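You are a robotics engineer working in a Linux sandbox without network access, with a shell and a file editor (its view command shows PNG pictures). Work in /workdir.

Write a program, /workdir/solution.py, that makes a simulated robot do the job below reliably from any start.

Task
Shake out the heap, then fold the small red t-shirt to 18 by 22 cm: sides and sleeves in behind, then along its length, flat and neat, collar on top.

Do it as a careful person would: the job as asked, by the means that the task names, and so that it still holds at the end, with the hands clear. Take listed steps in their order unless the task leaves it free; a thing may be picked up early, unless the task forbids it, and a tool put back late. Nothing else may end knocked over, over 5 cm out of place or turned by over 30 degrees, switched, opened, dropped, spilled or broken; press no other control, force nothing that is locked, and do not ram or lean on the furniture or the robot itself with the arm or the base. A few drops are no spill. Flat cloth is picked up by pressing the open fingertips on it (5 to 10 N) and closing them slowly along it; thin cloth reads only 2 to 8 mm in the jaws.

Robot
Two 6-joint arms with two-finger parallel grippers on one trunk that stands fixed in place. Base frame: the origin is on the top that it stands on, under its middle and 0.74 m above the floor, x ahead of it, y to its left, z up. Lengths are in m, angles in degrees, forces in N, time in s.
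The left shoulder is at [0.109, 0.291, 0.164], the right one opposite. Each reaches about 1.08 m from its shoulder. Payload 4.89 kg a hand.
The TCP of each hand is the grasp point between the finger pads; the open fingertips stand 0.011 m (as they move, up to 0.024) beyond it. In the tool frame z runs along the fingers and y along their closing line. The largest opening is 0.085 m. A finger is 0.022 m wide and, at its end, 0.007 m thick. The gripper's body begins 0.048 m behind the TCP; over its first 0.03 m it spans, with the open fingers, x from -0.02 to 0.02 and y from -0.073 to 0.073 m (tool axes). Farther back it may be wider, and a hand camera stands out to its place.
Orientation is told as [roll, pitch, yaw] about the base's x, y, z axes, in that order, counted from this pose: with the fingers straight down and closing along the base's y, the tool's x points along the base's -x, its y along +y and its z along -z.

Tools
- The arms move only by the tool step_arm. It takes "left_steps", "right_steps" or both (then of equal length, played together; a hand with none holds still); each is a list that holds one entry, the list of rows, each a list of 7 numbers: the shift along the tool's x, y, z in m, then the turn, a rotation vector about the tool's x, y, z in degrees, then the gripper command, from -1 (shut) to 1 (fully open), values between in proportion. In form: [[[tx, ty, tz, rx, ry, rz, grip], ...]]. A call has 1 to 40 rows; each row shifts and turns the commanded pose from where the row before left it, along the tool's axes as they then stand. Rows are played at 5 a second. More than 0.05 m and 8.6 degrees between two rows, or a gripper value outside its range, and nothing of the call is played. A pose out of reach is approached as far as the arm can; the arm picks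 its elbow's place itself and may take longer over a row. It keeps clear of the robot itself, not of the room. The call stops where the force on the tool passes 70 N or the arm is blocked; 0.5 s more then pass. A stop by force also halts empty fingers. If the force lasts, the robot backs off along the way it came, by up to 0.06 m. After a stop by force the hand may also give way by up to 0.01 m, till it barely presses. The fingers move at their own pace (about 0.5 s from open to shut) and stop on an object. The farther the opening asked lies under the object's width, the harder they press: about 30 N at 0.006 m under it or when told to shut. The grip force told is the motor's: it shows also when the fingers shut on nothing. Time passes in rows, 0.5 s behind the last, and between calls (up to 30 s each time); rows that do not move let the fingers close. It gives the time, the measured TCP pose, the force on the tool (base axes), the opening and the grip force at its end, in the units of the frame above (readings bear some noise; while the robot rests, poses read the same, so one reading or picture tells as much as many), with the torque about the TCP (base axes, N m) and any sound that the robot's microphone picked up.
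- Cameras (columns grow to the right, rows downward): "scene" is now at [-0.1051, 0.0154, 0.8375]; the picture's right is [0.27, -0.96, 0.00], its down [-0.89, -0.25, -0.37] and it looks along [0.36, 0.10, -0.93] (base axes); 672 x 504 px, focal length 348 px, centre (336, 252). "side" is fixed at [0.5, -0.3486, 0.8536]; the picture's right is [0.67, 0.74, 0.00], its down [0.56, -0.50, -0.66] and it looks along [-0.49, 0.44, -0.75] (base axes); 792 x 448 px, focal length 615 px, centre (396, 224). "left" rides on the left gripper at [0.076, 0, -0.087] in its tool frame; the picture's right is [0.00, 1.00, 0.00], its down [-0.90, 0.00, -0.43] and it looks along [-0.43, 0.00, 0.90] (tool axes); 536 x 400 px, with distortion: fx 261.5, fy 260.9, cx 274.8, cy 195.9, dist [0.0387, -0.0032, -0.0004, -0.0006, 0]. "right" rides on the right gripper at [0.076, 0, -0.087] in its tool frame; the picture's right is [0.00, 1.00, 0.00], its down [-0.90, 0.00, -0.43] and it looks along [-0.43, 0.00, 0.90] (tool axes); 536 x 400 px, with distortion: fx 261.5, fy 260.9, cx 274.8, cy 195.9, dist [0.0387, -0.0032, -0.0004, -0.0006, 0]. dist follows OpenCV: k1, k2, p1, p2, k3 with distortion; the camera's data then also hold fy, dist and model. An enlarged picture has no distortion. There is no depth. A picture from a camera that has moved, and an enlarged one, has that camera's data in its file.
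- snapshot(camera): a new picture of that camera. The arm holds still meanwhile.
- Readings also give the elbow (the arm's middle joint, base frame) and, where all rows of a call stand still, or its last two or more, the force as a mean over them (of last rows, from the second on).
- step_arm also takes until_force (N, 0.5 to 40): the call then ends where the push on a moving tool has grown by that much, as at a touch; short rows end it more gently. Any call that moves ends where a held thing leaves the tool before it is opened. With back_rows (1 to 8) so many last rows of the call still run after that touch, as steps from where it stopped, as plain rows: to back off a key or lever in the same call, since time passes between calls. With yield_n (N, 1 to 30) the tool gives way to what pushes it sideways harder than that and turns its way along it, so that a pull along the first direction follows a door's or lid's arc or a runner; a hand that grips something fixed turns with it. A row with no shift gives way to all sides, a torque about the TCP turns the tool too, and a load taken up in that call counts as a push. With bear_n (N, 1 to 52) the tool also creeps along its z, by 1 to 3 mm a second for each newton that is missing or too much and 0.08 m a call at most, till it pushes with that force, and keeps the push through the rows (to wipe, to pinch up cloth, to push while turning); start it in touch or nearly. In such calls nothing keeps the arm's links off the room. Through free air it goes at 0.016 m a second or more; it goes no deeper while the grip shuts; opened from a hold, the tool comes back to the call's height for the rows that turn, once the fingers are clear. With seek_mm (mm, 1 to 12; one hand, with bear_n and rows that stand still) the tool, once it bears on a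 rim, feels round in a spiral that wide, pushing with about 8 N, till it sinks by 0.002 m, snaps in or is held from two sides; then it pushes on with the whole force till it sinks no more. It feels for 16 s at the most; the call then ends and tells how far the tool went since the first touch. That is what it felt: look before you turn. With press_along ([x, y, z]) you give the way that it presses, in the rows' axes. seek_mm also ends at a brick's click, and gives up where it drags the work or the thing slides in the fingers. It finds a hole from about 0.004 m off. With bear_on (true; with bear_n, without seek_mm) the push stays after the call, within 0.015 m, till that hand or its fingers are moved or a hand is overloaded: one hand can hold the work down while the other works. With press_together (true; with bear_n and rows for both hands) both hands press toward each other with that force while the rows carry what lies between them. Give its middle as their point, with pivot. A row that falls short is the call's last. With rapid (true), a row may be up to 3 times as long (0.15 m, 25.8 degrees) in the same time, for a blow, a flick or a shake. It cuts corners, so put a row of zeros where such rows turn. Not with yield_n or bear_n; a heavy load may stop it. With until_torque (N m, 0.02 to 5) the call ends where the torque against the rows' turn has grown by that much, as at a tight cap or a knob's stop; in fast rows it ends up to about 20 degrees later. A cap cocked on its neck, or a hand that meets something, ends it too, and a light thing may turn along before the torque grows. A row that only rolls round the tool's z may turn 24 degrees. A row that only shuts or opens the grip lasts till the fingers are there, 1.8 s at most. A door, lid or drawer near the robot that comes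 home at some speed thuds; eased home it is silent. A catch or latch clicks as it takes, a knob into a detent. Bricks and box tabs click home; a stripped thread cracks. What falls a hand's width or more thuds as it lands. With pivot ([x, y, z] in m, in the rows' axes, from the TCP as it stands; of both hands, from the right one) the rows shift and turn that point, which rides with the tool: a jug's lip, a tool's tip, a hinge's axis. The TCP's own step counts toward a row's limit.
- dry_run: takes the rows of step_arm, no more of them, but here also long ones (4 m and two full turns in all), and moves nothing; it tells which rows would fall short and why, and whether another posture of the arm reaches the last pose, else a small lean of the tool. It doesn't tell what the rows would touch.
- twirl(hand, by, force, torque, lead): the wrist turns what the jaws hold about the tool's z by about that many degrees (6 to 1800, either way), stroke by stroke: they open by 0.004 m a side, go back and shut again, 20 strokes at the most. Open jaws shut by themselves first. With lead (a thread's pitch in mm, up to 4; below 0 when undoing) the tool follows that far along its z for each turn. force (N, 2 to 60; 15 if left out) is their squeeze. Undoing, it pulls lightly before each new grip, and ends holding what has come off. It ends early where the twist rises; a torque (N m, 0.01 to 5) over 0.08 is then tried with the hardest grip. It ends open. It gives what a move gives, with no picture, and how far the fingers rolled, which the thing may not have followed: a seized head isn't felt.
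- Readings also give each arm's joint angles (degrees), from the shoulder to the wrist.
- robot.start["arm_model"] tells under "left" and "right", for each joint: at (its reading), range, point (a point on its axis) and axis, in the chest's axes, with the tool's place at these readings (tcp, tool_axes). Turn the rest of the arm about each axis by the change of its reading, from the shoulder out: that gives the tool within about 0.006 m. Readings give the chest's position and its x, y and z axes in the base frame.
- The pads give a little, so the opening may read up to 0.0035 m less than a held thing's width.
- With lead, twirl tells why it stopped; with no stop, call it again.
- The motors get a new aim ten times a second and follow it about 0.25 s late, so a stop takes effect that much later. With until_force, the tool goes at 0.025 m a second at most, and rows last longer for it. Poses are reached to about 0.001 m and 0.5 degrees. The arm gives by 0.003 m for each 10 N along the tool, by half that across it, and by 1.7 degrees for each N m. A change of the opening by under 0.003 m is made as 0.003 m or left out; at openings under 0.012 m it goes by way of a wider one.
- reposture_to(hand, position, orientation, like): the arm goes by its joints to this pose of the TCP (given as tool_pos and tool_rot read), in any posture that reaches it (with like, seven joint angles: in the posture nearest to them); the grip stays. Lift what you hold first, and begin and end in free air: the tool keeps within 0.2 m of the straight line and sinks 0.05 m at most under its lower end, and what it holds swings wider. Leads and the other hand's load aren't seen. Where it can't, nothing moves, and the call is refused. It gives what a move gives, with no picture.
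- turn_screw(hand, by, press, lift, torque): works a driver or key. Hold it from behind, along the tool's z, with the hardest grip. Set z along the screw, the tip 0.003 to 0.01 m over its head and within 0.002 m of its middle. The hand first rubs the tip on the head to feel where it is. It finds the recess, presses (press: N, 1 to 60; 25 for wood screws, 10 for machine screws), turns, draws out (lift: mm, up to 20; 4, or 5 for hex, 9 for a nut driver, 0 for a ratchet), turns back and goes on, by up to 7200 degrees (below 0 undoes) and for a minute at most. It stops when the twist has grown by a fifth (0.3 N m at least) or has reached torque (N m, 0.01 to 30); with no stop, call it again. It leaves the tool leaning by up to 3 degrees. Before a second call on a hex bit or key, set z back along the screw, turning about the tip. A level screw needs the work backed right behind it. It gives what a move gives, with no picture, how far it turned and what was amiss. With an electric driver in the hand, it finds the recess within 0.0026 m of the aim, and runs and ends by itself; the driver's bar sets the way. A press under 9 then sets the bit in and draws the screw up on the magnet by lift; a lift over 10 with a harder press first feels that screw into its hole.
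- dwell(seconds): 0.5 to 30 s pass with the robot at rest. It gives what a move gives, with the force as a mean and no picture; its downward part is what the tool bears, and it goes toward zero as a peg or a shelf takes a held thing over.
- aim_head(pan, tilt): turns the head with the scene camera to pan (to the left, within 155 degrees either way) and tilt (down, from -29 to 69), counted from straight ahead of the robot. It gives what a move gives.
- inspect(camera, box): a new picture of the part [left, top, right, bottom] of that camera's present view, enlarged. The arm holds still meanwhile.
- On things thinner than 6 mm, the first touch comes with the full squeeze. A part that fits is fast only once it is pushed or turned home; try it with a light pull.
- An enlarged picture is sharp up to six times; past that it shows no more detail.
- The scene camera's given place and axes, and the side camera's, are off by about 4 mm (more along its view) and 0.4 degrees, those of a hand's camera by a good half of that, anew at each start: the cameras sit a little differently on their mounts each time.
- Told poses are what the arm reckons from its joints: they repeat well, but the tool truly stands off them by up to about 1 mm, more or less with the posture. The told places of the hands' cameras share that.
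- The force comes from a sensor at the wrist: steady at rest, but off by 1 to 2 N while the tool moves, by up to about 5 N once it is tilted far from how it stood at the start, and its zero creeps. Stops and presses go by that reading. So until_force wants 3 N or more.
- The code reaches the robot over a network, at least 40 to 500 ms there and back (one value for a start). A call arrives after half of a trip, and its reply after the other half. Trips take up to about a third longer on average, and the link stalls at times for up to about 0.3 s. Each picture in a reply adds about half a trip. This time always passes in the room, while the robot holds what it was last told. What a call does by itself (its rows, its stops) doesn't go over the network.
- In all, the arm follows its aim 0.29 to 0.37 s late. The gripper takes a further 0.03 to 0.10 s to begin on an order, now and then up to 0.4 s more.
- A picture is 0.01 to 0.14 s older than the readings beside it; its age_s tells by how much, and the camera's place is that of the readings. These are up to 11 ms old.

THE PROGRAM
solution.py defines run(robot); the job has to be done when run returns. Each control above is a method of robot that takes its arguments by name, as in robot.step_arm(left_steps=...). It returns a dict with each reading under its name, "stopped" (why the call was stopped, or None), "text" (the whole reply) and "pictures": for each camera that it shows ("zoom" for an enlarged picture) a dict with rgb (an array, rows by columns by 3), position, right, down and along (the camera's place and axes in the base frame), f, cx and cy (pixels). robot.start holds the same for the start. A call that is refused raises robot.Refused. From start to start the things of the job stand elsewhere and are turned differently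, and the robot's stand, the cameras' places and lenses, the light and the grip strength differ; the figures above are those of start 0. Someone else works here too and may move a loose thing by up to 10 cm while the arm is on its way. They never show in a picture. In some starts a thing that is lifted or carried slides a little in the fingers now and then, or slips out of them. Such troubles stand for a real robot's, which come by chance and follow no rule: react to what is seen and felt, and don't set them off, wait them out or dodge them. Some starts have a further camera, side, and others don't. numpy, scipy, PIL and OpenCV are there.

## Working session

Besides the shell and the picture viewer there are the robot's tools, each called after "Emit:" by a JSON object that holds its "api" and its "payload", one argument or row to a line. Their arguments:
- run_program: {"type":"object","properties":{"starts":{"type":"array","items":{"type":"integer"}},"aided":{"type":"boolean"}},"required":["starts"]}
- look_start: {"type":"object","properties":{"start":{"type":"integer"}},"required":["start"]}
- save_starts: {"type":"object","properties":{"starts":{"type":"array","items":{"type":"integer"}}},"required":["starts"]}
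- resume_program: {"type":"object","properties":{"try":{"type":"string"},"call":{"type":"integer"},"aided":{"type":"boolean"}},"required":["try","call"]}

Start 0 reads:
clock: 0.0
left_tool_pos: [0.539, 0.4574, 0.3305]
left_tool_rot: [0.0, 0.0, 0.1]
left_contact_force: [0.0, 0.0, 0.0]
left_moment: [0.0, 0.0, 0.0]
left_grip_width: 0.0851
left_grip_force: 0.2
left_joint angles: [-20.7, -4.1, 0.0, 96.3, 92.2, 90.0, -20.6]
left_elbow: [0.034, 0.403, 0.588]
right_tool_pos: [0.5566, -0.0719, 0.3612]
right_tool_rot: [0.0, 0.1, 0.1]
right_contact_force: [0.0, 0.0, 0.0]
right_moment: [0.0, 0.0, 0.0]
right_grip_width: 0.0851
right_grip_force: 0.1
right_joint angles: [22.3, 13.7, 0.0, 72.4, 86.0, 89.9, 22.1]
right_elbow: [0.1508, -0.375, 0.5769]
chest position: [-0.0001, -0.0, 0.164]
chest axes: [[1.0, -0.0004, 0.0], [0.0004, 1.0, 0.0], [0.0, 0.0, 1.0]]
head pan, tilt: [15.7, 68.3]
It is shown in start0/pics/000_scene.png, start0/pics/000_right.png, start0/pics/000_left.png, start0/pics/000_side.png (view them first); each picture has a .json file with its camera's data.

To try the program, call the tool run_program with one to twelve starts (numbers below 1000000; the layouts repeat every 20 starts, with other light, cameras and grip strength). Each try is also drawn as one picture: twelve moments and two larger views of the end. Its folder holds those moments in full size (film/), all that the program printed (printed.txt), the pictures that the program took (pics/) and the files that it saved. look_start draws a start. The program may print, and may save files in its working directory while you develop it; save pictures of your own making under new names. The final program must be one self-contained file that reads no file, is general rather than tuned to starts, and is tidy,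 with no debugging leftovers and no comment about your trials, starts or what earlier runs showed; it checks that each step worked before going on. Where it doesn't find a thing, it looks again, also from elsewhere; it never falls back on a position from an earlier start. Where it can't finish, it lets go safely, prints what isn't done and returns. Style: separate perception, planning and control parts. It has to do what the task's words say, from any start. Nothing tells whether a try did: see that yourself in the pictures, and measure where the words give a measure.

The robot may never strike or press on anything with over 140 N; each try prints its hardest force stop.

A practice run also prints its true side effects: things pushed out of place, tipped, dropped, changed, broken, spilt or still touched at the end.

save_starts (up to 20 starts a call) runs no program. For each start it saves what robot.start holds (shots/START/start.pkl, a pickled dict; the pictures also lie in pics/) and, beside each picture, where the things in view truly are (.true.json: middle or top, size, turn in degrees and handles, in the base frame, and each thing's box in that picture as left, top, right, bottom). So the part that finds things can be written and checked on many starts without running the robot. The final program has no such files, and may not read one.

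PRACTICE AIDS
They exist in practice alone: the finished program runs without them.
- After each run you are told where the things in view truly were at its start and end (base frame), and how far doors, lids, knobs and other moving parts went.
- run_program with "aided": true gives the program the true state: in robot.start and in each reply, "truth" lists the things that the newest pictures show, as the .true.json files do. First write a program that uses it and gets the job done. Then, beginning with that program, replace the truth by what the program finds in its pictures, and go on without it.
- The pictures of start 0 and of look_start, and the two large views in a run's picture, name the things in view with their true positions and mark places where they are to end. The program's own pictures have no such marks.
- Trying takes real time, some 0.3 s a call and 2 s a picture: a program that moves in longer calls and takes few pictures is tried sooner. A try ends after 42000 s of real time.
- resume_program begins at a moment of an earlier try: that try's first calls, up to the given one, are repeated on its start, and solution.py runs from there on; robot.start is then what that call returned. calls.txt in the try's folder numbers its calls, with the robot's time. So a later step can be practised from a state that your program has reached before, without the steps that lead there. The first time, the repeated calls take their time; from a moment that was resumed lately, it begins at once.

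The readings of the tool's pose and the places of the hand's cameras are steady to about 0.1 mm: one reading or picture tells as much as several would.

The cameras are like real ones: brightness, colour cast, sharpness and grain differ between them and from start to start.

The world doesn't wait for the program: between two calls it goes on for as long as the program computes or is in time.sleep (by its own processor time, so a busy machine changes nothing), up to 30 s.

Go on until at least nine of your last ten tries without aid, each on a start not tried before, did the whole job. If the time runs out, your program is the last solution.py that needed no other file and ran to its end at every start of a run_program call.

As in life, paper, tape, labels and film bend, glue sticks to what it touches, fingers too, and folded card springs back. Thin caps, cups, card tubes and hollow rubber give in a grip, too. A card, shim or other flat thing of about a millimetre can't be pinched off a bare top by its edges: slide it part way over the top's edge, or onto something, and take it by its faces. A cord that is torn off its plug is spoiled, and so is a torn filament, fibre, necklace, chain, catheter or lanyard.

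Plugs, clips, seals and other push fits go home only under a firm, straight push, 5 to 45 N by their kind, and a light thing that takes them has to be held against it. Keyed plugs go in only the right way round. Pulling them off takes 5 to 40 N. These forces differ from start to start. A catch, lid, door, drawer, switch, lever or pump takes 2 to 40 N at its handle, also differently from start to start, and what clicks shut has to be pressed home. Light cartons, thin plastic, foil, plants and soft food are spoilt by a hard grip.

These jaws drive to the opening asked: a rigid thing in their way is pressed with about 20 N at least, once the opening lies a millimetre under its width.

```bash
cd /workdir; ls -laR . | head -50; cat start0/pics/*.json; nproc; free -g; python3 -c "import numpy, scipy, cv2, PIL; print(numpy.__version__, scipy.__version__, cv2.__version__, PIL.__version__)"; python3 --version; pip list 2>/dev/null
```

```text
.:
total 16
drwxr-xr-x  4 agent agent 4096 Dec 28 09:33 .
drwxr-xr-x 22 root  root  4096 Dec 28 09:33 ..
drwxr-xr-x  2 agent agent 4096 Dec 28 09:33 pics
drwxr-xr-x  3 agent agent 4096 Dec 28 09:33 start0

./pics:
total 8
drwxr-xr-x 2 agent agent 4096 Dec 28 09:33 .
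drwxr-xr-x 4 agent agent 4096 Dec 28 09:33 ..

./start0:
total 12
drwxr-xr-x 3 agent agent 4096 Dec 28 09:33 .
drwxr-xr-x 4 agent agent 4096 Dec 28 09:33 ..
drwxr-xr-x 2 agent agent 4096 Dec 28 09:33 pics

./start0/pics:
total 1432
drwxr-xr-x 2 agent agent   4096 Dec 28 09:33 .
drwxr-xr-x 3 agent agent   4096 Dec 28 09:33 ..
-rw-r--r-- 1 agent agent    274 Jan  1  1970 000_left.json
-rw-r--r-- 1 agent agent 270476 Jan  1  1970 000_left.png
-rw-r--r-- 1 agent agent    274 Jan  1  1970 000_right.json
-rw-r--r-- 1 agent agent 299487 Jan  1  1970 000_right.png
-rw-r--r-- 1 agent agent    198 Jan  1  1970 000_scene.json
-rw-r--r-- 1 agent agent 399512 Jan  1  1970 000_scene.png
-rw-r--r-- 1 agent agent    193 Jan  1  1970 000_side.json
-rw-r--r-- 1 agent agent 460613 Jan  1  1970 000_side.png
{"position": [0.4628, 0.4575, 0.417], "right": [-0.0002, 1.0, 0.0002], "down": [0.9026, 0.0001, 0.4305], "along": [0.4305, 0.0003, -0.9026], "f": 261.5, "cx": 274.8, "cy": 195.9, "fy": 260.9, "dist": [0.0387, -0.0032, -0.0004, -0.0006, 0], "model": "radial", "age_s": 0.048}{"position": [0.4816, -0.0722, 0.4477], "right": [-0.0016, 1.0, 0.0005], "down": [0.9034, 0.0013, 0.429], "along": [0.429, 0.0011, -0.9034], "f": 261.5, "cx": 274.8, "cy": 195.9, "fy": 260.9, "dist": [0.0387, -0.0032, -0.0004, -0.0006, 0], "model": "radial", "age_s": 0.021}{"position": [-0.1051, 0.0154, 0.8375], "right": [0.2695, -0.963, 0.0], "down": [-0.8945, -0.2504, -0.3703], "along": [0.3566, 0.0998, -0.9289], "f": 348.1, "cx": 336.0, "cy": 252.0, "age_s": 0.046}{"position": [0.5, -0.3486, 0.8536], "right": [0.6678, 0.7443, 0.0], "down": [0.5609, -0.5033, -0.6574], "along": [-0.4893, 0.439, -0.7536], "f": 615.4, "cx": 396.0, "cy": 224.0, "age_s": 0.07}2
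               total        used        free      shared  buff/cache   available
Mem:               3           0           3           0           0           3
Swap:              0           0           0
2.3.5 1.16.1 4.12.0 12.3.0
Python 3.13.15
```

View /workdir/start0/pics/000_scene.png

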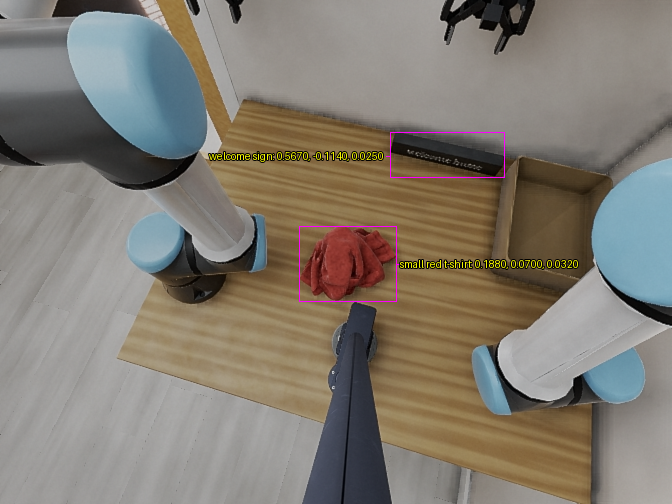

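View /workdir/start0/pics/000_right.png

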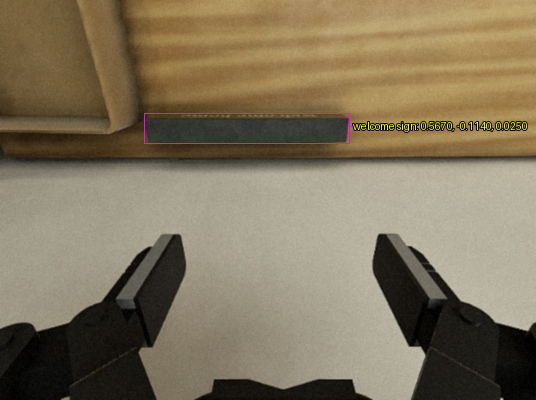

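View /workdir/start0/pics/000_left.png

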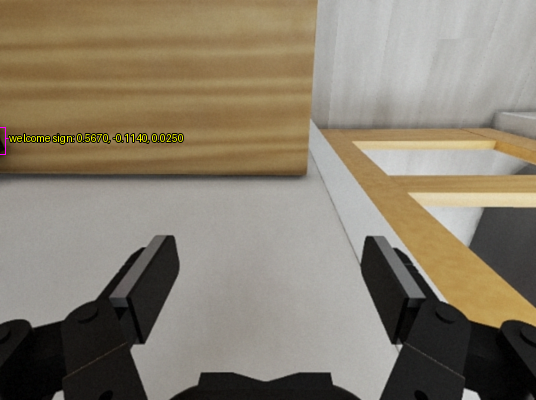

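View /workdir/start0/pics/000_side.png

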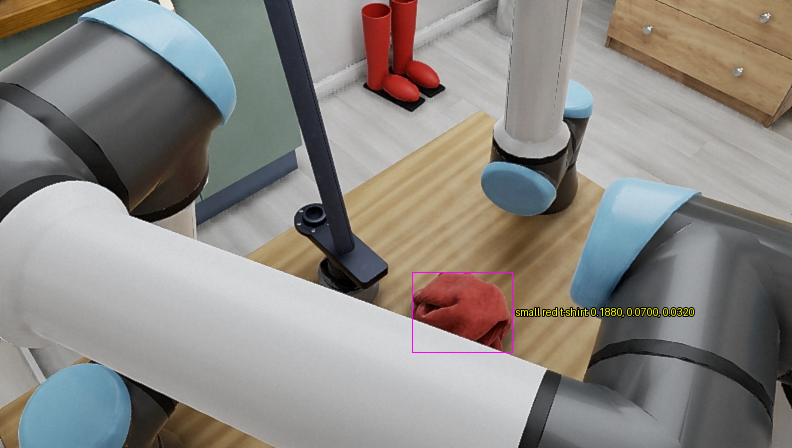

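Emit:
{"api": "save_starts", "payload": {
  "starts": [0,1,2,3,4,5,6,7,8,9,10,11,12,13,14,15,16,17,18,19]
}}

```text
shots/0: start.pkl, pics/000_scene.true.json, pics/000_right.true.json, pics/000_left.true.json, pics/000_side.true.json
shots/1: start.pkl, pics/000_scene.true.json, pics/000_right.true.json, pics/000_left.true.json, pics/000_side.true.json
shots/2: start.pkl, pics/000_scene.true.json, pics/000_right.true.json, pics/000_left.true.json, pics/000_side.true.json
shots/3: start.pkl, pics/000_scene.true.json, pics/000_right.true.json, pics/000_left.true.json, pics/000_side.true.json
shots/4: start.pkl, pics/000_scene.true.json, pics/000_right.true.json, pics/000_left.true.json, pics/000_side.true.json
shots/5: start.pkl, pics/000_scene.true.json, pics/000_right.true.json, pics/000_left.true.json, pics/000_side.true.json
shots/6: start.pkl, pics/000_scene.true.json, pics/000_right.true.json, pics/000_left.true.json, pics/000_side.true.json
shots/7: start.pkl, pics/000_scene.true.json, pics/000_right.true.json, pics/000_left.true.json, pics/000_side.true.json
shots/8: start.pkl, pics/000_scene.true.json, pics/000_right.true.json, pics/000_left.true.json, pics/000_side.true.json
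shots/9: start.pkl, pics/000_scene.true.json, pics/000_right.true.json, pics/000_left.true.json, pics/000_side.true.json
shots/10: start.pkl, pics/000_scene.true.json, pics/000_right.true.json, pics/000_left.true.json, pics/000_side.true.json
shots/11: start.pkl, pics/000_scene.true.json, pics/000_right.true.json, pics/000_left.true.json, pics/000_side.true.json
shots/12: start.pkl, pics/000_scene.true.json, pics/000_right.true.json, pics/000_left.true.json, pics/000_side.true.json
shots/13: start.pkl, pics/000_scene.true.json, pics/000_right.true.json, pics/000_left.true.json, pics/000_side.true.json
shots/14: start.pkl, pics/000_scene.true.json, pics/000_right.true.json, pics/000_left.true.json, pics/000_side.true.json
shots/15: start.pkl, pics/000_scene.true.json, pics/000_right.true.json, pics/000_left.true.json, pics/000_side.true.json
shots/16: start.pkl, pics/000_scene.true.json, pics/000_right.true.json, pics/000_left.true.json, pics/000_side.true.json
shots/17: start.pkl, pics/000_scene.true.json, pics/000_right.true.json, pics/000_left.true.json, pics/000_side.true.json
shots/18: start.pkl, pics/000_scene.true.json, pics/000_right.true.json, pics/000_left.true.json, pics/000_side.true.json
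shots/19: start.pkl, pics/000_scene.true.json, pics/000_right.true.json, pics/000_left.true.json, pics/000_side.true.json
```

Emit:
{"api": "look_start", "payload": {
  "start": 1
}}

```text
clock: 0.0
left_tool_pos: [0.5064, 0.3688, 0.3645]
left_tool_rot: [0.0, 0.1, -0.1]
left_contact_force: [0.0, 0.0, 0.0]
left_moment: [0.0, 0.0, 0.0]
left_grip_width: 0.085
left_grip_force: 0.1
left_joint angles: [-10.9, -8.4, 0.0, 95.2, 86.6, 90.0, -10.9]
left_elbow: [-0.0, 0.401, 0.5841]
right_tool_pos: [0.5495, -0.1132, 0.3115]
right_tool_rot: [0.0, 0.0, 0.0]
right_contact_force: [0.0, 0.0, 0.0]
right_moment: [0.0, 0.0, 0.0]
right_grip_width: 0.085
right_grip_force: 0.0
right_joint angles: [18.7, 9.6, 0.0, 84.7, 94.3, 90.0, 18.7]
right_elbow: [0.1252, -0.391, 0.5829]
chest position: [-0.0002, -0.0, 0.1639]
chest axes: [[1.0, -0.0004, 0.0], [0.0004, 1.0, 0.0], [0.0, 0.0, 1.0]]
head pan, tilt: [-3.9, 67.4]
pictures: runs/002_start1/pics/000_scene.png, runs/002_start1/pics/000_right.png, runs/002_start1/pics/000_left.png, runs/002_start1/pics/000_side.png
```

```bash
cd /workdir; python3 -c "
import pickle, json, numpy as np
s=pickle.load(open('shots/0/start.pkl','rb'))
for k,v in s.items():
    if k=='pictures':
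        for c,p in v.items(): print(c,{a:(b.shape if hasattr(b,'shape') else b) for a,b in p.items()})
    else: print(k, v)
"; cat shots/0/pics/000_scene.true.json; ls shots/0/pics
```

```text
stopped None
text clock: 0.0
left_tool_pos: [0.539, 0.4574, 0.3305]
left_tool_rot: [0.0, 0.0, 0.1]
left_contact_force: [0.0, 0.0, 0.0]
left_moment: [0.0, 0.0, 0.0]
left_grip_width: 0.0851
left_grip_force: 0.2
left_joint angles: [-20.7, -4.1, 0.0, 96.3, 92.2, 90.0, -20.6]
left_elbow: [0.034, 0.403, 0.588]
right_tool_pos: [0.5566, -0.0719, 0.3612]
right_tool_rot: [0.0, 0.1, 0.1]
right_contact_force: [0.0, 0.0, 0.0]
right_moment: [0.0, 0.0, 0.0]
right_grip_width: 0.0851
right_grip_force: 0.1
right_joint angles: [22.3, 13.7, 0.0, 72.4, 86.0, 89.9, 22.1]
right_elbow: [0.1508, -0.375, 0.5769]
chest position: [-0.0001, -0.0, 0.164]
chest axes: [[1.0, -0.0004, 0.0], [0.0004, 1.0, 0.0], [0.0, 0.0, 1.0]]
head pan, tilt: [15.7, 68.3]
clock 0.0
left_tool_pos [0.539, 0.4574, 0.3305]
left_tool_rot [0.0, 0.0, 0.1]
left_contact_force [0.0, 0.0, 0.0]
left_moment [0.0, 0.0, 0.0]
left_grip_width 0.0851
left_grip_force 0.2
left_joint angles [-20.7, -4.1, 0.0, 96.3, 92.2, 90.0, -20.6]
left_elbow [0.034, 0.403, 0.588]
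right_tool_pos [0.5566, -0.0719, 0.3612]
right_tool_rot [0.0, 0.1, 0.1]
right_contact_force [0.0, 0.0, 0.0]
right_moment [0.0, 0.0, 0.0]
right_grip_width 0.0851
right_grip_force 0.1
right_joint angles [22.3, 13.7, 0.0, 72.4, 86.0, 89.9, 22.1]
right_elbow [0.1508, -0.375, 0.5769]
chest position [-0.0001, -0.0, 0.164]
chest axes [[1.0, -0.0004, 0.0], [0.0004, 1.0, 0.0], [0.0, 0.0, 1.0]]
head pan, tilt [15.7, 68.3]
scene {'position': (3,), 'right': (3,), 'down': (3,), 'along': (3,), 'f': 348.1, 'cx': 336.0, 'cy': 252.0, 'age_s': 0.046, 'rgb': (504, 672, 3)}
right {'position': (3,), 'right': (3,), 'down': (3,), 'along': (3,), 'f': 261.5, 'cx': 274.8, 'cy': 195.9, 'fy': 260.9, 'dist': (5,), 'model': 'radial', 'age_s': 0.021, 'rgb': (400, 536, 3)}
left {'position': (3,), 'right': (3,), 'down': (3,), 'along': (3,), 'f': 261.5, 'cx': 274.8, 'cy': 195.9, 'fy': 260.9, 'dist': (5,), 'model': 'radial', 'age_s': 0.048, 'rgb': (400, 536, 3)}
side {'position': (3,), 'right': (3,), 'down': (3,), 'along': (3,), 'f': 615.4, 'cx': 396.0, 'cy': 224.0, 'age_s': 0.07, 'rgb': (448, 792, 3)}
arm_model {'left': {'at': [-20.67, -4.09, 0.0, 96.33, 92.23, 90.01, -20.57], 'range': [[-170.0, 170.0], [-95.0, 112.0], [0.0, 0.0], [2.0, 164.0], [-66.0, 273.0], [-170.0, 170.0], [-175.0, 175.0]], 'point': [[0.06, 0.42, 0.0], [0.1087, 0.2909, 0.0], [0.1087, 0.2909, 0.0], [0.0341, 0.4028, 0.424], [0.4006, 0.5411, 0.4086], [0.4455, 0.4222, 0.4086], [0.539, 0.4575, 0.3086]], 'axis': [[0.0, 0.0, -1.0], [-0.3531, 0.9356, 0.0], [0.0, 0.0, 0.0], [-0.3531, 0.9356, 0.0], [0.3531, -0.9356, 0.0], [0.9356, 0.3531, -0.0003], [0.0003, 0.0, 1.0]], 'slides': [False, False, False, False, False, False, False], 'tcp': [0.5389, 0.4575, 0.1665], 'tool_axes': [[-1.0, -0.0017, 0.0003], [-0.0017, 1.0, 0.0], [-0.0003, 0.0, -1.0]]},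 'right': {'at': [22.25, 13.73, 0.0, 72.37, 86.0, 89.95, 22.08], 'range': [[-170.0, 170.0], [-95.0, 112.0], [0.0, 0.0], [2.0, 164.0], [-66.0, 273.0], [-170.0, 170.0], [-175.0, 175.0]], 'point': [[0.06, -0.42, 0.0], [0.0077, -0.2923, 0.0], [0.0077, -0.2923, 0.0], [0.1507, -0.3753, 0.4129], [0.5127, -0.2272, 0.4396], [0.4646, -0.1097, 0.4396], [0.5569, -0.0718, 0.3394]], 'axis': [[0.0, 0.0, 1.0], [-0.3787, 0.9255, 0.0], [0.0, 0.0, 0.0], [-0.3787, 0.9255, 0.0], [0.3787, -0.9255, 0.0], [-0.9255, -0.3787, 0.0018], [-0.002, 0.0002, -1.0]], 'slides': [False, False, False, False, False, False, False], 'tcp': [0.5566, -0.0718, 0.1973], 'tool_axes': [[-1.0, -0.0029, 0.002], [-0.0029, 1.0, 0.0002], [-0.002, 0.0002, -1.0]]}}
{"time_s": 0.0, "things": [{"name": "small red t-shirt", "centre": [0.188, 0.07, 0.032], "corners": [[0.236, -0.047, 0.008], [0.286, 0.026, 0.002], [0.117, 0.17, 0.004], [0.087, 0.121, 0.004]], "top_z": 0.111, "own_corners": [[0.109, 0.066, 0.001], [0.181, 0.075, 0.001], [0.237, -0.028, 0.001], [0.133, 0.147, 0.001]], "lies_open": 0.2, "neck": [0.272, 0.048, 0.005], "box": [299, 226, 396, 301]}, {"name": "welcome sign", "centre": [0.567, -0.114, 0.025], "size": [0.3, 0.036, 0.05], "yaw": -90.0, "tilt": 0, "foot_top_z": [0.0, 0.05], "box": [390, 132, 504, 177]}]}000_left.json
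000_left.png
000_left.true.json
000_right.json
000_right.png
000_right.true.json
000_scene.json
000_scene.png
000_scene.true.json
000_side.json
000_side.png
000_side.true.json
```

```bash
cd /workdir; mkdir -p dev; python3 -c "
import pickle, json, numpy as np, cv2, glob
ims=[]
for i in range(20):
    s=pickle.load(open(f'shots/{i}/start.pkl','rb'))
    p=s['pictures']['scene']
    im=p['rgb'][:,:,::-1].copy()
    cv2.putText(im,str(i),(10,40),0,1.2,(0,255,0),2)
    ims.append(im)
    print(i, list(s['pictures']), p['position'], p['f'], s['head pan, tilt'], s['left_tool_pos'], s['right_tool_pos'])
    seen={}
    for f in glob.glob(f'shots/{i}/pics/*.true.json'):
        t=json.load(open(f))
        for o in (t if isinstance(t,list) else t.get('things',[])):
            seen[o['name']]=o
    for o in seen.values(): print('    ',{k:v for k,v in o.items() if k!='box'})
for k in range(4):
    g=ims[k*6:k*6+6]
    while len(g)<6: g.append(np.zeros_like(ims[0]))
    cv2.imwrite(f'dev/starts{k}.jpg',np.vstack([np.hstack(g[:3]),np.hstack(g[3:])]))
"
```

```text
0 ['scene', 'right', 'left', 'side'] [-0.1051  0.0154  0.8375] 348.1 [15.7, 68.3] [0.539, 0.4574, 0.3305] [0.5566, -0.0719, 0.3612]
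     {'name': 'small red t-shirt', 'centre': [0.188, 0.07, 0.032], 'corners': [[0.236, -0.047, 0.008], [0.286, 0.026, 0.002], [0.117, 0.17, 0.004], [0.087, 0.121, 0.004]], 'top_z': 0.111, 'own_corners': [[0.109, 0.066, 0.001], [0.181, 0.075, 0.001], [0.237, -0.028, 0.001], [0.133, 0.147, 0.001]], 'lies_open': 0.2, 'neck': [0.272, 0.048, 0.005]}
     {'name': 'welcome sign', 'centre': [0.567, -0.114, 0.025], 'size': [0.3, 0.036, 0.05], 'yaw': -90.0, 'tilt': 0, 'foot_top_z': [0.0, 0.05]}
1 ['scene', 'right', 'left', 'side'] [-0.102  -0.0039  0.8383] 280.8 [-3.9, 67.4] [0.5064, 0.3688, 0.3645] [0.5495, -0.1132, 0.3115]
     {'name': 'small red t-shirt', 'centre': [0.232, 0.052, 0.032], 'corners': [[0.303, -0.048, 0.004], [0.333, 0.0, 0.004], [0.185, 0.169, 0.008], [0.134, 0.096, 0.002]], 'top_z': 0.111, 'own_corners': [[0.311, 0.056, 0.001], [0.239, 0.047, 0.001], [0.183, 0.15, 0.001], [0.287, -0.025, 0.001]], 'lies_open': 0.2, 'neck': [0.148, 0.074, 0.005]}
     {'name': 'welcome sign', 'centre': [0.617, -0.114, 0.025], 'size': [0.3, 0.036, 0.05], 'yaw': -90.0, 'tilt': 0, 'foot_top_z': [0.0, 0.05]}
     {'name': 'ironing basket', 'centre': [0.472, -0.413, 0.045], 'size': [0.304, 0.234, 0.09], 'yaw': 2.0, 'tilt': 0, 'foot_top_z': [0.0, 0.09]}
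2 ['scene', 'right', 'left', 'side'] [-0.0994  0.0336  0.8485] 259.5 [29.0, 58.3] [0.5185, 0.3588, 0.3179] [0.5598, -0.0369, 0.3086]
     {'name': 'small red t-shirt', 'centre': [0.238, 0.07, 0.032], 'corners': [[0.286, -0.047, 0.008], [0.336, 0.026, 0.002], [0.167, 0.17, 0.004], [0.137, 0.121, 0.004]], 'top_z': 0.111, 'own_corners': [[0.159, 0.066, 0.001], [0.231, 0.075, 0.001], [0.287, -0.028, 0.001], [0.183, 0.147, 0.001]], 'lies_open': 0.2, 'neck': [0.322, 0.048, 0.005]}
     {'name': 'welcome sign', 'centre': [0.617, -0.114, 0.025], 'size': [0.3, 0.036, 0.05], 'yaw': -90.0, 'tilt': 0, 'foot_top_z': [0.0, 0.05]}
3 ['scene', 'right', 'left', 'side'] [-1.013e-01  1.000e-04  8.389e-01] 319.3 [0.1, 67.0] [0.5197, 0.3051, 0.3383] [0.4628, -0.1073, 0.3697]
     {'name': 'small red t-shirt', 'centre': [0.232, 0.052, 0.032], 'corners': [[0.303, -0.048, 0.004], [0.333, 0.001, 0.004], [0.184, 0.169, 0.008], [0.134, 0.096, 0.002]], 'top_z': 0.111, 'own_corners': [[0.311, 0.056, 0.001], [0.239, 0.047, 0.001], [0.183, 0.15, 0.001], [0.287, -0.025, 0.001]], 'lies_open': 0.2, 'neck': [0.148, 0.074, 0.005]}
     {'name': 'welcome sign', 'centre': [0.617, -0.114, 0.025], 'size': [0.3, 0.036, 0.05], 'yaw': -90.0, 'tilt': 0, 'foot_top_z': [0.0, 0.05]}
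4 ['scene', 'right', 'left', 'side'] [-0.0964 -0.0016  0.843 ] 254.1 [-1.5, 63.1] [0.4682, 0.3083, 0.3246] [0.5543, -0.0872, 0.3276]
     {'name': 'small red t-shirt', 'centre': [0.238, 0.07, 0.032], 'corners': [[0.286, -0.047, 0.008], [0.336, 0.026, 0.002], [0.167, 0.17, 0.004], [0.137, 0.121, 0.004]], 'top_z': 0.111, 'own_corners': [[0.159, 0.066, 0.001], [0.231, 0.075, 0.001], [0.287, -0.028, 0.001], [0.183, 0.147, 0.001]], 'lies_open': 0.2, 'neck': [0.322, 0.048, 0.005]}
     {'name': 'welcome sign', 'centre': [0.617, -0.114, 0.025], 'size': [0.3, 0.036, 0.05], 'yaw': -90.0, 'tilt': 0, 'foot_top_z': [0.0, 0.05]}
     {'name': 'ironing basket', 'centre': [0.507, -0.414, 0.045], 'size': [0.304, 0.234, 0.09], 'yaw': -1.0, 'tilt': 0, 'foot_top_z': [0.0, 0.09]}
5 ['scene', 'right', 'left', 'side'] [-0.1014  0.0053  0.8389] 334.9 [5.1, 66.8] [0.4673, 0.3103, 0.3704] [0.4687, -0.0798, 0.3655]
     {'name': 'small red t-shirt', 'centre': [0.232, 0.052, 0.032], 'corners': [[0.303, -0.048, 0.004], [0.333, 0.001, 0.004], [0.184, 0.169, 0.008], [0.134, 0.096, 0.002]], 'top_z': 0.111, 'own_corners': [[0.311, 0.056, 0.001], [0.239, 0.047, 0.001], [0.183, 0.15, 0.001], [0.287, -0.025, 0.001]], 'lies_open': 0.2, 'neck': [0.148, 0.074, 0.005]}
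     {'name': 'welcome sign', 'centre': [0.617, -0.114, 0.025], 'size': [0.3, 0.036, 0.05], 'yaw': -90.0, 'tilt': 0, 'foot_top_z': [0.0, 0.05]}
6 ['scene', 'right', 'left', 'side'] [-0.1035  0.018   0.8393] 303.4 [17.7, 66.5] [0.4527, 0.3315, 0.3112] [0.5511, -0.1036, 0.2638]
     {'name': 'small red t-shirt', 'centre': [0.182, 0.052, 0.032], 'corners': [[0.253, -0.048, 0.004], [0.283, 0.0, 0.004], [0.135, 0.169, 0.008], [0.084, 0.096, 0.002]], 'top_z': 0.111, 'own_corners': [[0.261, 0.056, 0.001], [0.189, 0.047, 0.001], [0.133, 0.15, 0.001], [0.237, -0.025, 0.001]], 'lies_open': 0.2, 'neck': [0.098, 0.074, 0.005]}
     {'name': 'welcome sign', 'centre': [0.567, -0.114, 0.025], 'size': [0.3, 0.036, 0.05], 'yaw': -90.0, 'tilt': 0, 'foot_top_z': [0.0, 0.05]}
     {'name': 'ironing basket', 'centre': [0.472, -0.401, 0.045], 'size': [0.304, 0.234, 0.09], 'yaw': 1.0, 'tilt': 0, 'foot_top_z': [0.0, 0.09]}
7 ['scene', 'right', 'left', 'side'] [-9.480e-02  3.000e-04  8.444e-01] 264.4 [0.2, 61.8] [0.4733, 0.4235, 0.3513] [0.4682, -0.0788, 0.3643]
     {'name': 'small red t-shirt', 'centre': [0.238, 0.07, 0.032], 'corners': [[0.286, -0.047, 0.008], [0.336, 0.026, 0.002], [0.167, 0.17, 0.004], [0.137, 0.121, 0.004]], 'top_z': 0.111, 'own_corners': [[0.159, 0.066, 0.001], [0.231, 0.075, 0.001], [0.287, -0.028, 0.001], [0.183, 0.147, 0.001]], 'lies_open': 0.2, 'neck': [0.322, 0.048, 0.005]}
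     {'name': 'welcome sign', 'centre': [0.617, -0.114, 0.025], 'size': [0.3, 0.036, 0.05], 'yaw': -90.0, 'tilt': 0, 'foot_top_z': [0.0, 0.05]}
8 ['scene', 'right', 'left', 'side'] [-0.1057  0.0146  0.837 ] 306.6 [15.0, 68.9] [0.5337, 0.4353, 0.3402] [0.557, -0.0691, 0.3595]
     {'name': 'small red t-shirt', 'centre': [0.188, 0.07, 0.032], 'corners': [[0.236, -0.047, 0.008], [0.286, 0.026, 0.002], [0.117, 0.17, 0.004], [0.087, 0.121, 0.004]], 'top_z': 0.111, 'own_corners': [[0.109, 0.066, 0.001], [0.181, 0.075, 0.001], [0.237, -0.028, 0.001], [0.133, 0.147, 0.001]], 'lies_open': 0.2, 'neck': [0.272, 0.048, 0.005]}
     {'name': 'welcome sign', 'centre': [0.567, -0.114, 0.025], 'size': [0.3, 0.036, 0.05], 'yaw': -90.0, 'tilt': 0, 'foot_top_z': [0.0, 0.05]}
9 ['scene', 'right', 'left', 'side'] [-0.1047  0.0188  0.8386] 335.7 [18.8, 67.3] [0.4661, 0.3892, 0.2649] [0.4649, -0.0971, 0.3681]
     {'name': 'small red t-shirt', 'centre': [0.232, 0.052, 0.032], 'corners': [[0.303, -0.048, 0.004], [0.333, 0.001, 0.004], [0.184, 0.169, 0.008], [0.134, 0.096, 0.002]], 'top_z': 0.111, 'own_corners': [[0.311, 0.056, 0.001], [0.239, 0.047, 0.001], [0.183, 0.15, 0.001], [0.287, -0.025, 0.001]], 'lies_open': 0.2, 'neck': [0.148, 0.074, 0.005]}
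     {'name': 'welcome sign', 'centre': [0.617, -0.114, 0.025], 'size': [0.3, 0.036, 0.05], 'yaw': -90.0, 'tilt': 0, 'foot_top_z': [0.0, 0.05]}
10 ['scene', 'right', 'left', 'side'] [-0.0889  0.013   0.852 ] 342.0 [10.4, 55.5] [0.6255, 0.4323, 0.291] [0.554, -0.0896, 0.3376]
     {'name': 'small red t-shirt', 'centre': [0.288, 0.07, 0.032], 'corners': [[0.336, -0.047, 0.008], [0.386, 0.026, 0.002], [0.217, 0.17, 0.004], [0.187, 0.121, 0.004]], 'top_z': 0.111, 'own_corners': [[0.209, 0.065, 0.001], [0.281, 0.074, 0.001], [0.337, -0.028, 0.001], [0.233, 0.147, 0.001]], 'lies_open': 0.2, 'neck': [0.372, 0.048, 0.005]}
     {'name': 'welcome sign', 'centre': [0.667, -0.114, 0.025], 'size': [0.3, 0.036, 0.05], 'yaw': -90.0, 'tilt': 0, 'foot_top_z': [0.0, 0.05]}
     {'name': 'ironing basket', 'centre': [0.567, -0.411, 0.045], 'size': [0.304, 0.234, 0.09], 'yaw': 0.0, 'tilt': 0, 'foot_top_z': [0.0, 0.09]}
11 ['scene', 'right', 'left', 'side'] [-0.1008  0.019   0.8417] 302.4 [17.8, 64.3] [0.6132, 0.4833, 0.3233] [0.556, -0.0685, 0.2715]
     {'name': 'small red t-shirt', 'centre': [0.232, 0.052, 0.032], 'corners': [[0.303, -0.048, 0.004], [0.333, 0.0, 0.004], [0.185, 0.169, 0.008], [0.134, 0.096, 0.002]], 'top_z': 0.111, 'own_corners': [[0.311, 0.056, 0.001], [0.239, 0.047, 0.001], [0.183, 0.15, 0.001], [0.287, -0.025, 0.001]], 'lies_open': 0.2, 'neck': [0.148, 0.074, 0.005]}
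     {'name': 'welcome sign', 'centre': [0.617, -0.114, 0.025], 'size': [0.3, 0.036, 0.05], 'yaw': -90.0, 'tilt': 0, 'foot_top_z': [0.0, 0.05]}
     {'name': 'ironing basket', 'centre': [0.512, -0.404, 0.045], 'size': [0.304, 0.234, 0.09], 'yaw': -1.0, 'tilt': 0, 'foot_top_z': [0.0, 0.09]}
12 ['scene', 'right', 'left', 'side'] [-0.0979 -0.0047  0.8417] 250.5 [-4.4, 64.2] [0.5192, 0.3907, 0.3418] [0.5611, -0.0174, 0.3003]
     {'name': 'small red t-shirt', 'centre': [0.238, 0.07, 0.032], 'corners': [[0.286, -0.047, 0.008], [0.336, 0.026, 0.002], [0.167, 0.17, 0.004], [0.137, 0.121, 0.004]], 'top_z': 0.111, 'own_corners': [[0.159, 0.066, 0.001], [0.231, 0.075, 0.001], [0.287, -0.028, 0.001], [0.183, 0.147, 0.001]], 'lies_open': 0.2, 'neck': [0.322, 0.048, 0.005]}
     {'name': 'welcome sign', 'centre': [0.617, -0.114, 0.025], 'size': [0.3, 0.036, 0.05], 'yaw': -90.0, 'tilt': 0, 'foot_top_z': [0.0, 0.05]}
13 ['scene', 'right', 'left', 'side'] [-0.1021  0.0141  0.8396] 325.6 [13.7, 66.3] [0.5506, 0.4234, 0.3537] [0.5613, 0.0059, 0.3097]
     {'name': 'small red t-shirt', 'centre': [0.188, 0.07, 0.032], 'corners': [[0.236, -0.047, 0.008], [0.286, 0.026, 0.002], [0.117, 0.17, 0.004], [0.087, 0.121, 0.004]], 'top_z': 0.111, 'own_corners': [[0.109, 0.066, 0.001], [0.181, 0.075, 0.001], [0.237, -0.028, 0.001], [0.133, 0.147, 0.001]], 'lies_open': 0.2, 'neck': [0.272, 0.048, 0.005]}
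     {'name': 'welcome sign', 'centre': [0.567, -0.114, 0.025], 'size': [0.3, 0.036, 0.05], 'yaw': -90.0, 'tilt': 0, 'foot_top_z': [0.0, 0.05]}
14 ['scene', 'right', 'left', 'side'] [-0.105  -0.0065  0.8362] 334.9 [-6.9, 69.5] [0.5179, 0.2162, 0.2771] [0.5134, -0.2263, 0.2635]
     {'name': 'small red t-shirt', 'centre': [0.182, 0.002, 0.032], 'corners': [[0.253, -0.098, 0.004], [0.283, -0.05, 0.004], [0.134, 0.119, 0.008], [0.084, 0.046, 0.002]], 'top_z': 0.111, 'own_corners': [[0.261, 0.006, 0.001], [0.189, -0.003, 0.001], [0.133, 0.1, 0.001], [0.237, -0.075, 0.001]], 'lies_open': 0.2, 'neck': [0.098, 0.024, 0.005]}
     {'name': 'welcome sign', 'centre': [0.567, -0.164, 0.025], 'size': [0.3, 0.036, 0.05], 'yaw': -90.0, 'tilt': 0, 'foot_top_z': [0.0, 0.05]}
     {'name': 'ironing basket', 'centre': [0.425, -0.457, 0.045], 'size': [0.304, 0.234, 0.09], 'yaw': -3.0, 'tilt': 0, 'foot_top_z': [0.0, 0.09]}
15 ['scene', 'right', 'left', 'side'] [-0.099  -0.0064  0.8409] 256.8 [-6.1, 64.9] [0.567, 0.4535, 0.286] [0.5549, -0.0804, 0.345]
     {'name': 'small red t-shirt', 'centre': [0.238, 0.07, 0.032], 'corners': [[0.286, -0.047, 0.008], [0.336, 0.026, 0.002], [0.167, 0.17, 0.004], [0.137, 0.121, 0.004]], 'top_z': 0.111, 'own_corners': [[0.159, 0.066, 0.001], [0.231, 0.075, 0.001], [0.287, -0.028, 0.001], [0.183, 0.147, 0.001]], 'lies_open': 0.2, 'neck': [0.322, 0.048, 0.005]}
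     {'name': 'welcome sign', 'centre': [0.617, -0.114, 0.025], 'size': [0.3, 0.036, 0.05], 'yaw': -90.0, 'tilt': 0, 'foot_top_z': [0.0, 0.05]}
16 ['scene', 'right', 'left', 'side'] [-0.1008  0.0165  0.841 ] 297.8 [15.5, 64.9] [0.546, 0.5118, 0.3631] [0.4739, -0.0273, 0.2888]
     {'name': 'small red t-shirt', 'centre': [0.238, 0.07, 0.032], 'corners': [[0.286, -0.047, 0.008], [0.336, 0.026, 0.002], [0.167, 0.17, 0.004], [0.137, 0.121, 0.004]], 'top_z': 0.111, 'own_corners': [[0.159, 0.066, 0.001], [0.231, 0.075, 0.001], [0.287, -0.028, 0.001], [0.183, 0.147, 0.001]], 'lies_open': 0.2, 'neck': [0.322, 0.048, 0.005]}
     {'name': 'welcome sign', 'centre': [0.617, -0.114, 0.025], 'size': [0.3, 0.036, 0.05], 'yaw': -90.0, 'tilt': 0, 'foot_top_z': [0.0, 0.05]}
17 ['scene', 'right', 'left', 'side'] [-0.1017 -0.0035  0.8386] 266.2 [-3.5, 67.2] [0.5106, 0.341, 0.3666] [0.5571, -0.0637, 0.2839]
     {'name': 'small red t-shirt', 'centre': [0.232, 0.052, 0.032], 'corners': [[0.303, -0.048, 0.004], [0.333, 0.0, 0.004], [0.185, 0.169, 0.008], [0.134, 0.096, 0.002]], 'top_z': 0.111, 'own_corners': [[0.311, 0.056, 0.001], [0.239, 0.047, 0.001], [0.183, 0.15, 0.001], [0.287, -0.025, 0.001]], 'lies_open': 0.2, 'neck': [0.148, 0.074, 0.005]}
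     {'name': 'welcome sign', 'centre': [0.617, -0.114, 0.025], 'size': [0.3, 0.036, 0.05], 'yaw': -90.0, 'tilt': 0, 'foot_top_z': [0.0, 0.05]}
     {'name': 'ironing basket', 'centre': [0.515, -0.411, 0.045], 'size': [0.304, 0.234, 0.09], 'yaw': 0.0, 'tilt': 0, 'foot_top_z': [0.0, 0.09]}
18 ['scene', 'right', 'left', 'side'] [-0.0949 -0.0036  0.8445] 282.4 [-3.2, 61.8] [0.6139, 0.4712, 0.2849] [0.5597, -0.0396, 0.3458]
     {'name': 'small red t-shirt', 'centre': [0.238, 0.07, 0.032], 'corners': [[0.286, -0.047, 0.008], [0.336, 0.026, 0.002], [0.167, 0.17, 0.004], [0.137, 0.121, 0.004]], 'top_z': 0.111, 'own_corners': [[0.159, 0.066, 0.001], [0.231, 0.075, 0.001], [0.287, -0.028, 0.001], [0.183, 0.147, 0.001]], 'lies_open': 0.2, 'neck': [0.322, 0.048, 0.005]}
     {'name': 'welcome sign', 'centre': [0.617, -0.114, 0.025], 'size': [0.3, 0.036, 0.05], 'yaw': -90.0, 'tilt': 0, 'foot_top_z': [0.0, 0.05]}
19 ['scene', 'right', 'left', 'side'] [-0.1059 -0.0085  0.8359] 286.5 [-9.0, 69.9] [0.4882, 0.2764, 0.2892] [0.5105, -0.2337, 0.2836]
     {'name': 'small red t-shirt', 'centre': [0.182, 0.002, 0.032], 'corners': [[0.253, -0.098, 0.004], [0.283, -0.05, 0.004], [0.134, 0.119, 0.008], [0.084, 0.046, 0.002]], 'top_z': 0.111, 'own_corners': [[0.261, 0.006, 0.001], [0.189, -0.003, 0.001], [0.133, 0.1, 0.001], [0.237, -0.075, 0.001]], 'lies_open': 0.2, 'neck': [0.098, 0.024, 0.005]}
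     {'name': 'welcome sign', 'centre': [0.567, -0.164, 0.025], 'size': [0.3, 0.036, 0.05], 'yaw': -90.0, 'tilt': 0, 'foot_top_z': [0.0, 0.05]}
     {'name': 'ironing basket', 'centre': [0.451, -0.457, 0.045], 'size': [0.304, 0.234, 0.09], 'yaw': 1.0, 'tilt': 0, 'foot_top_z': [0.0, 0.09]}
```

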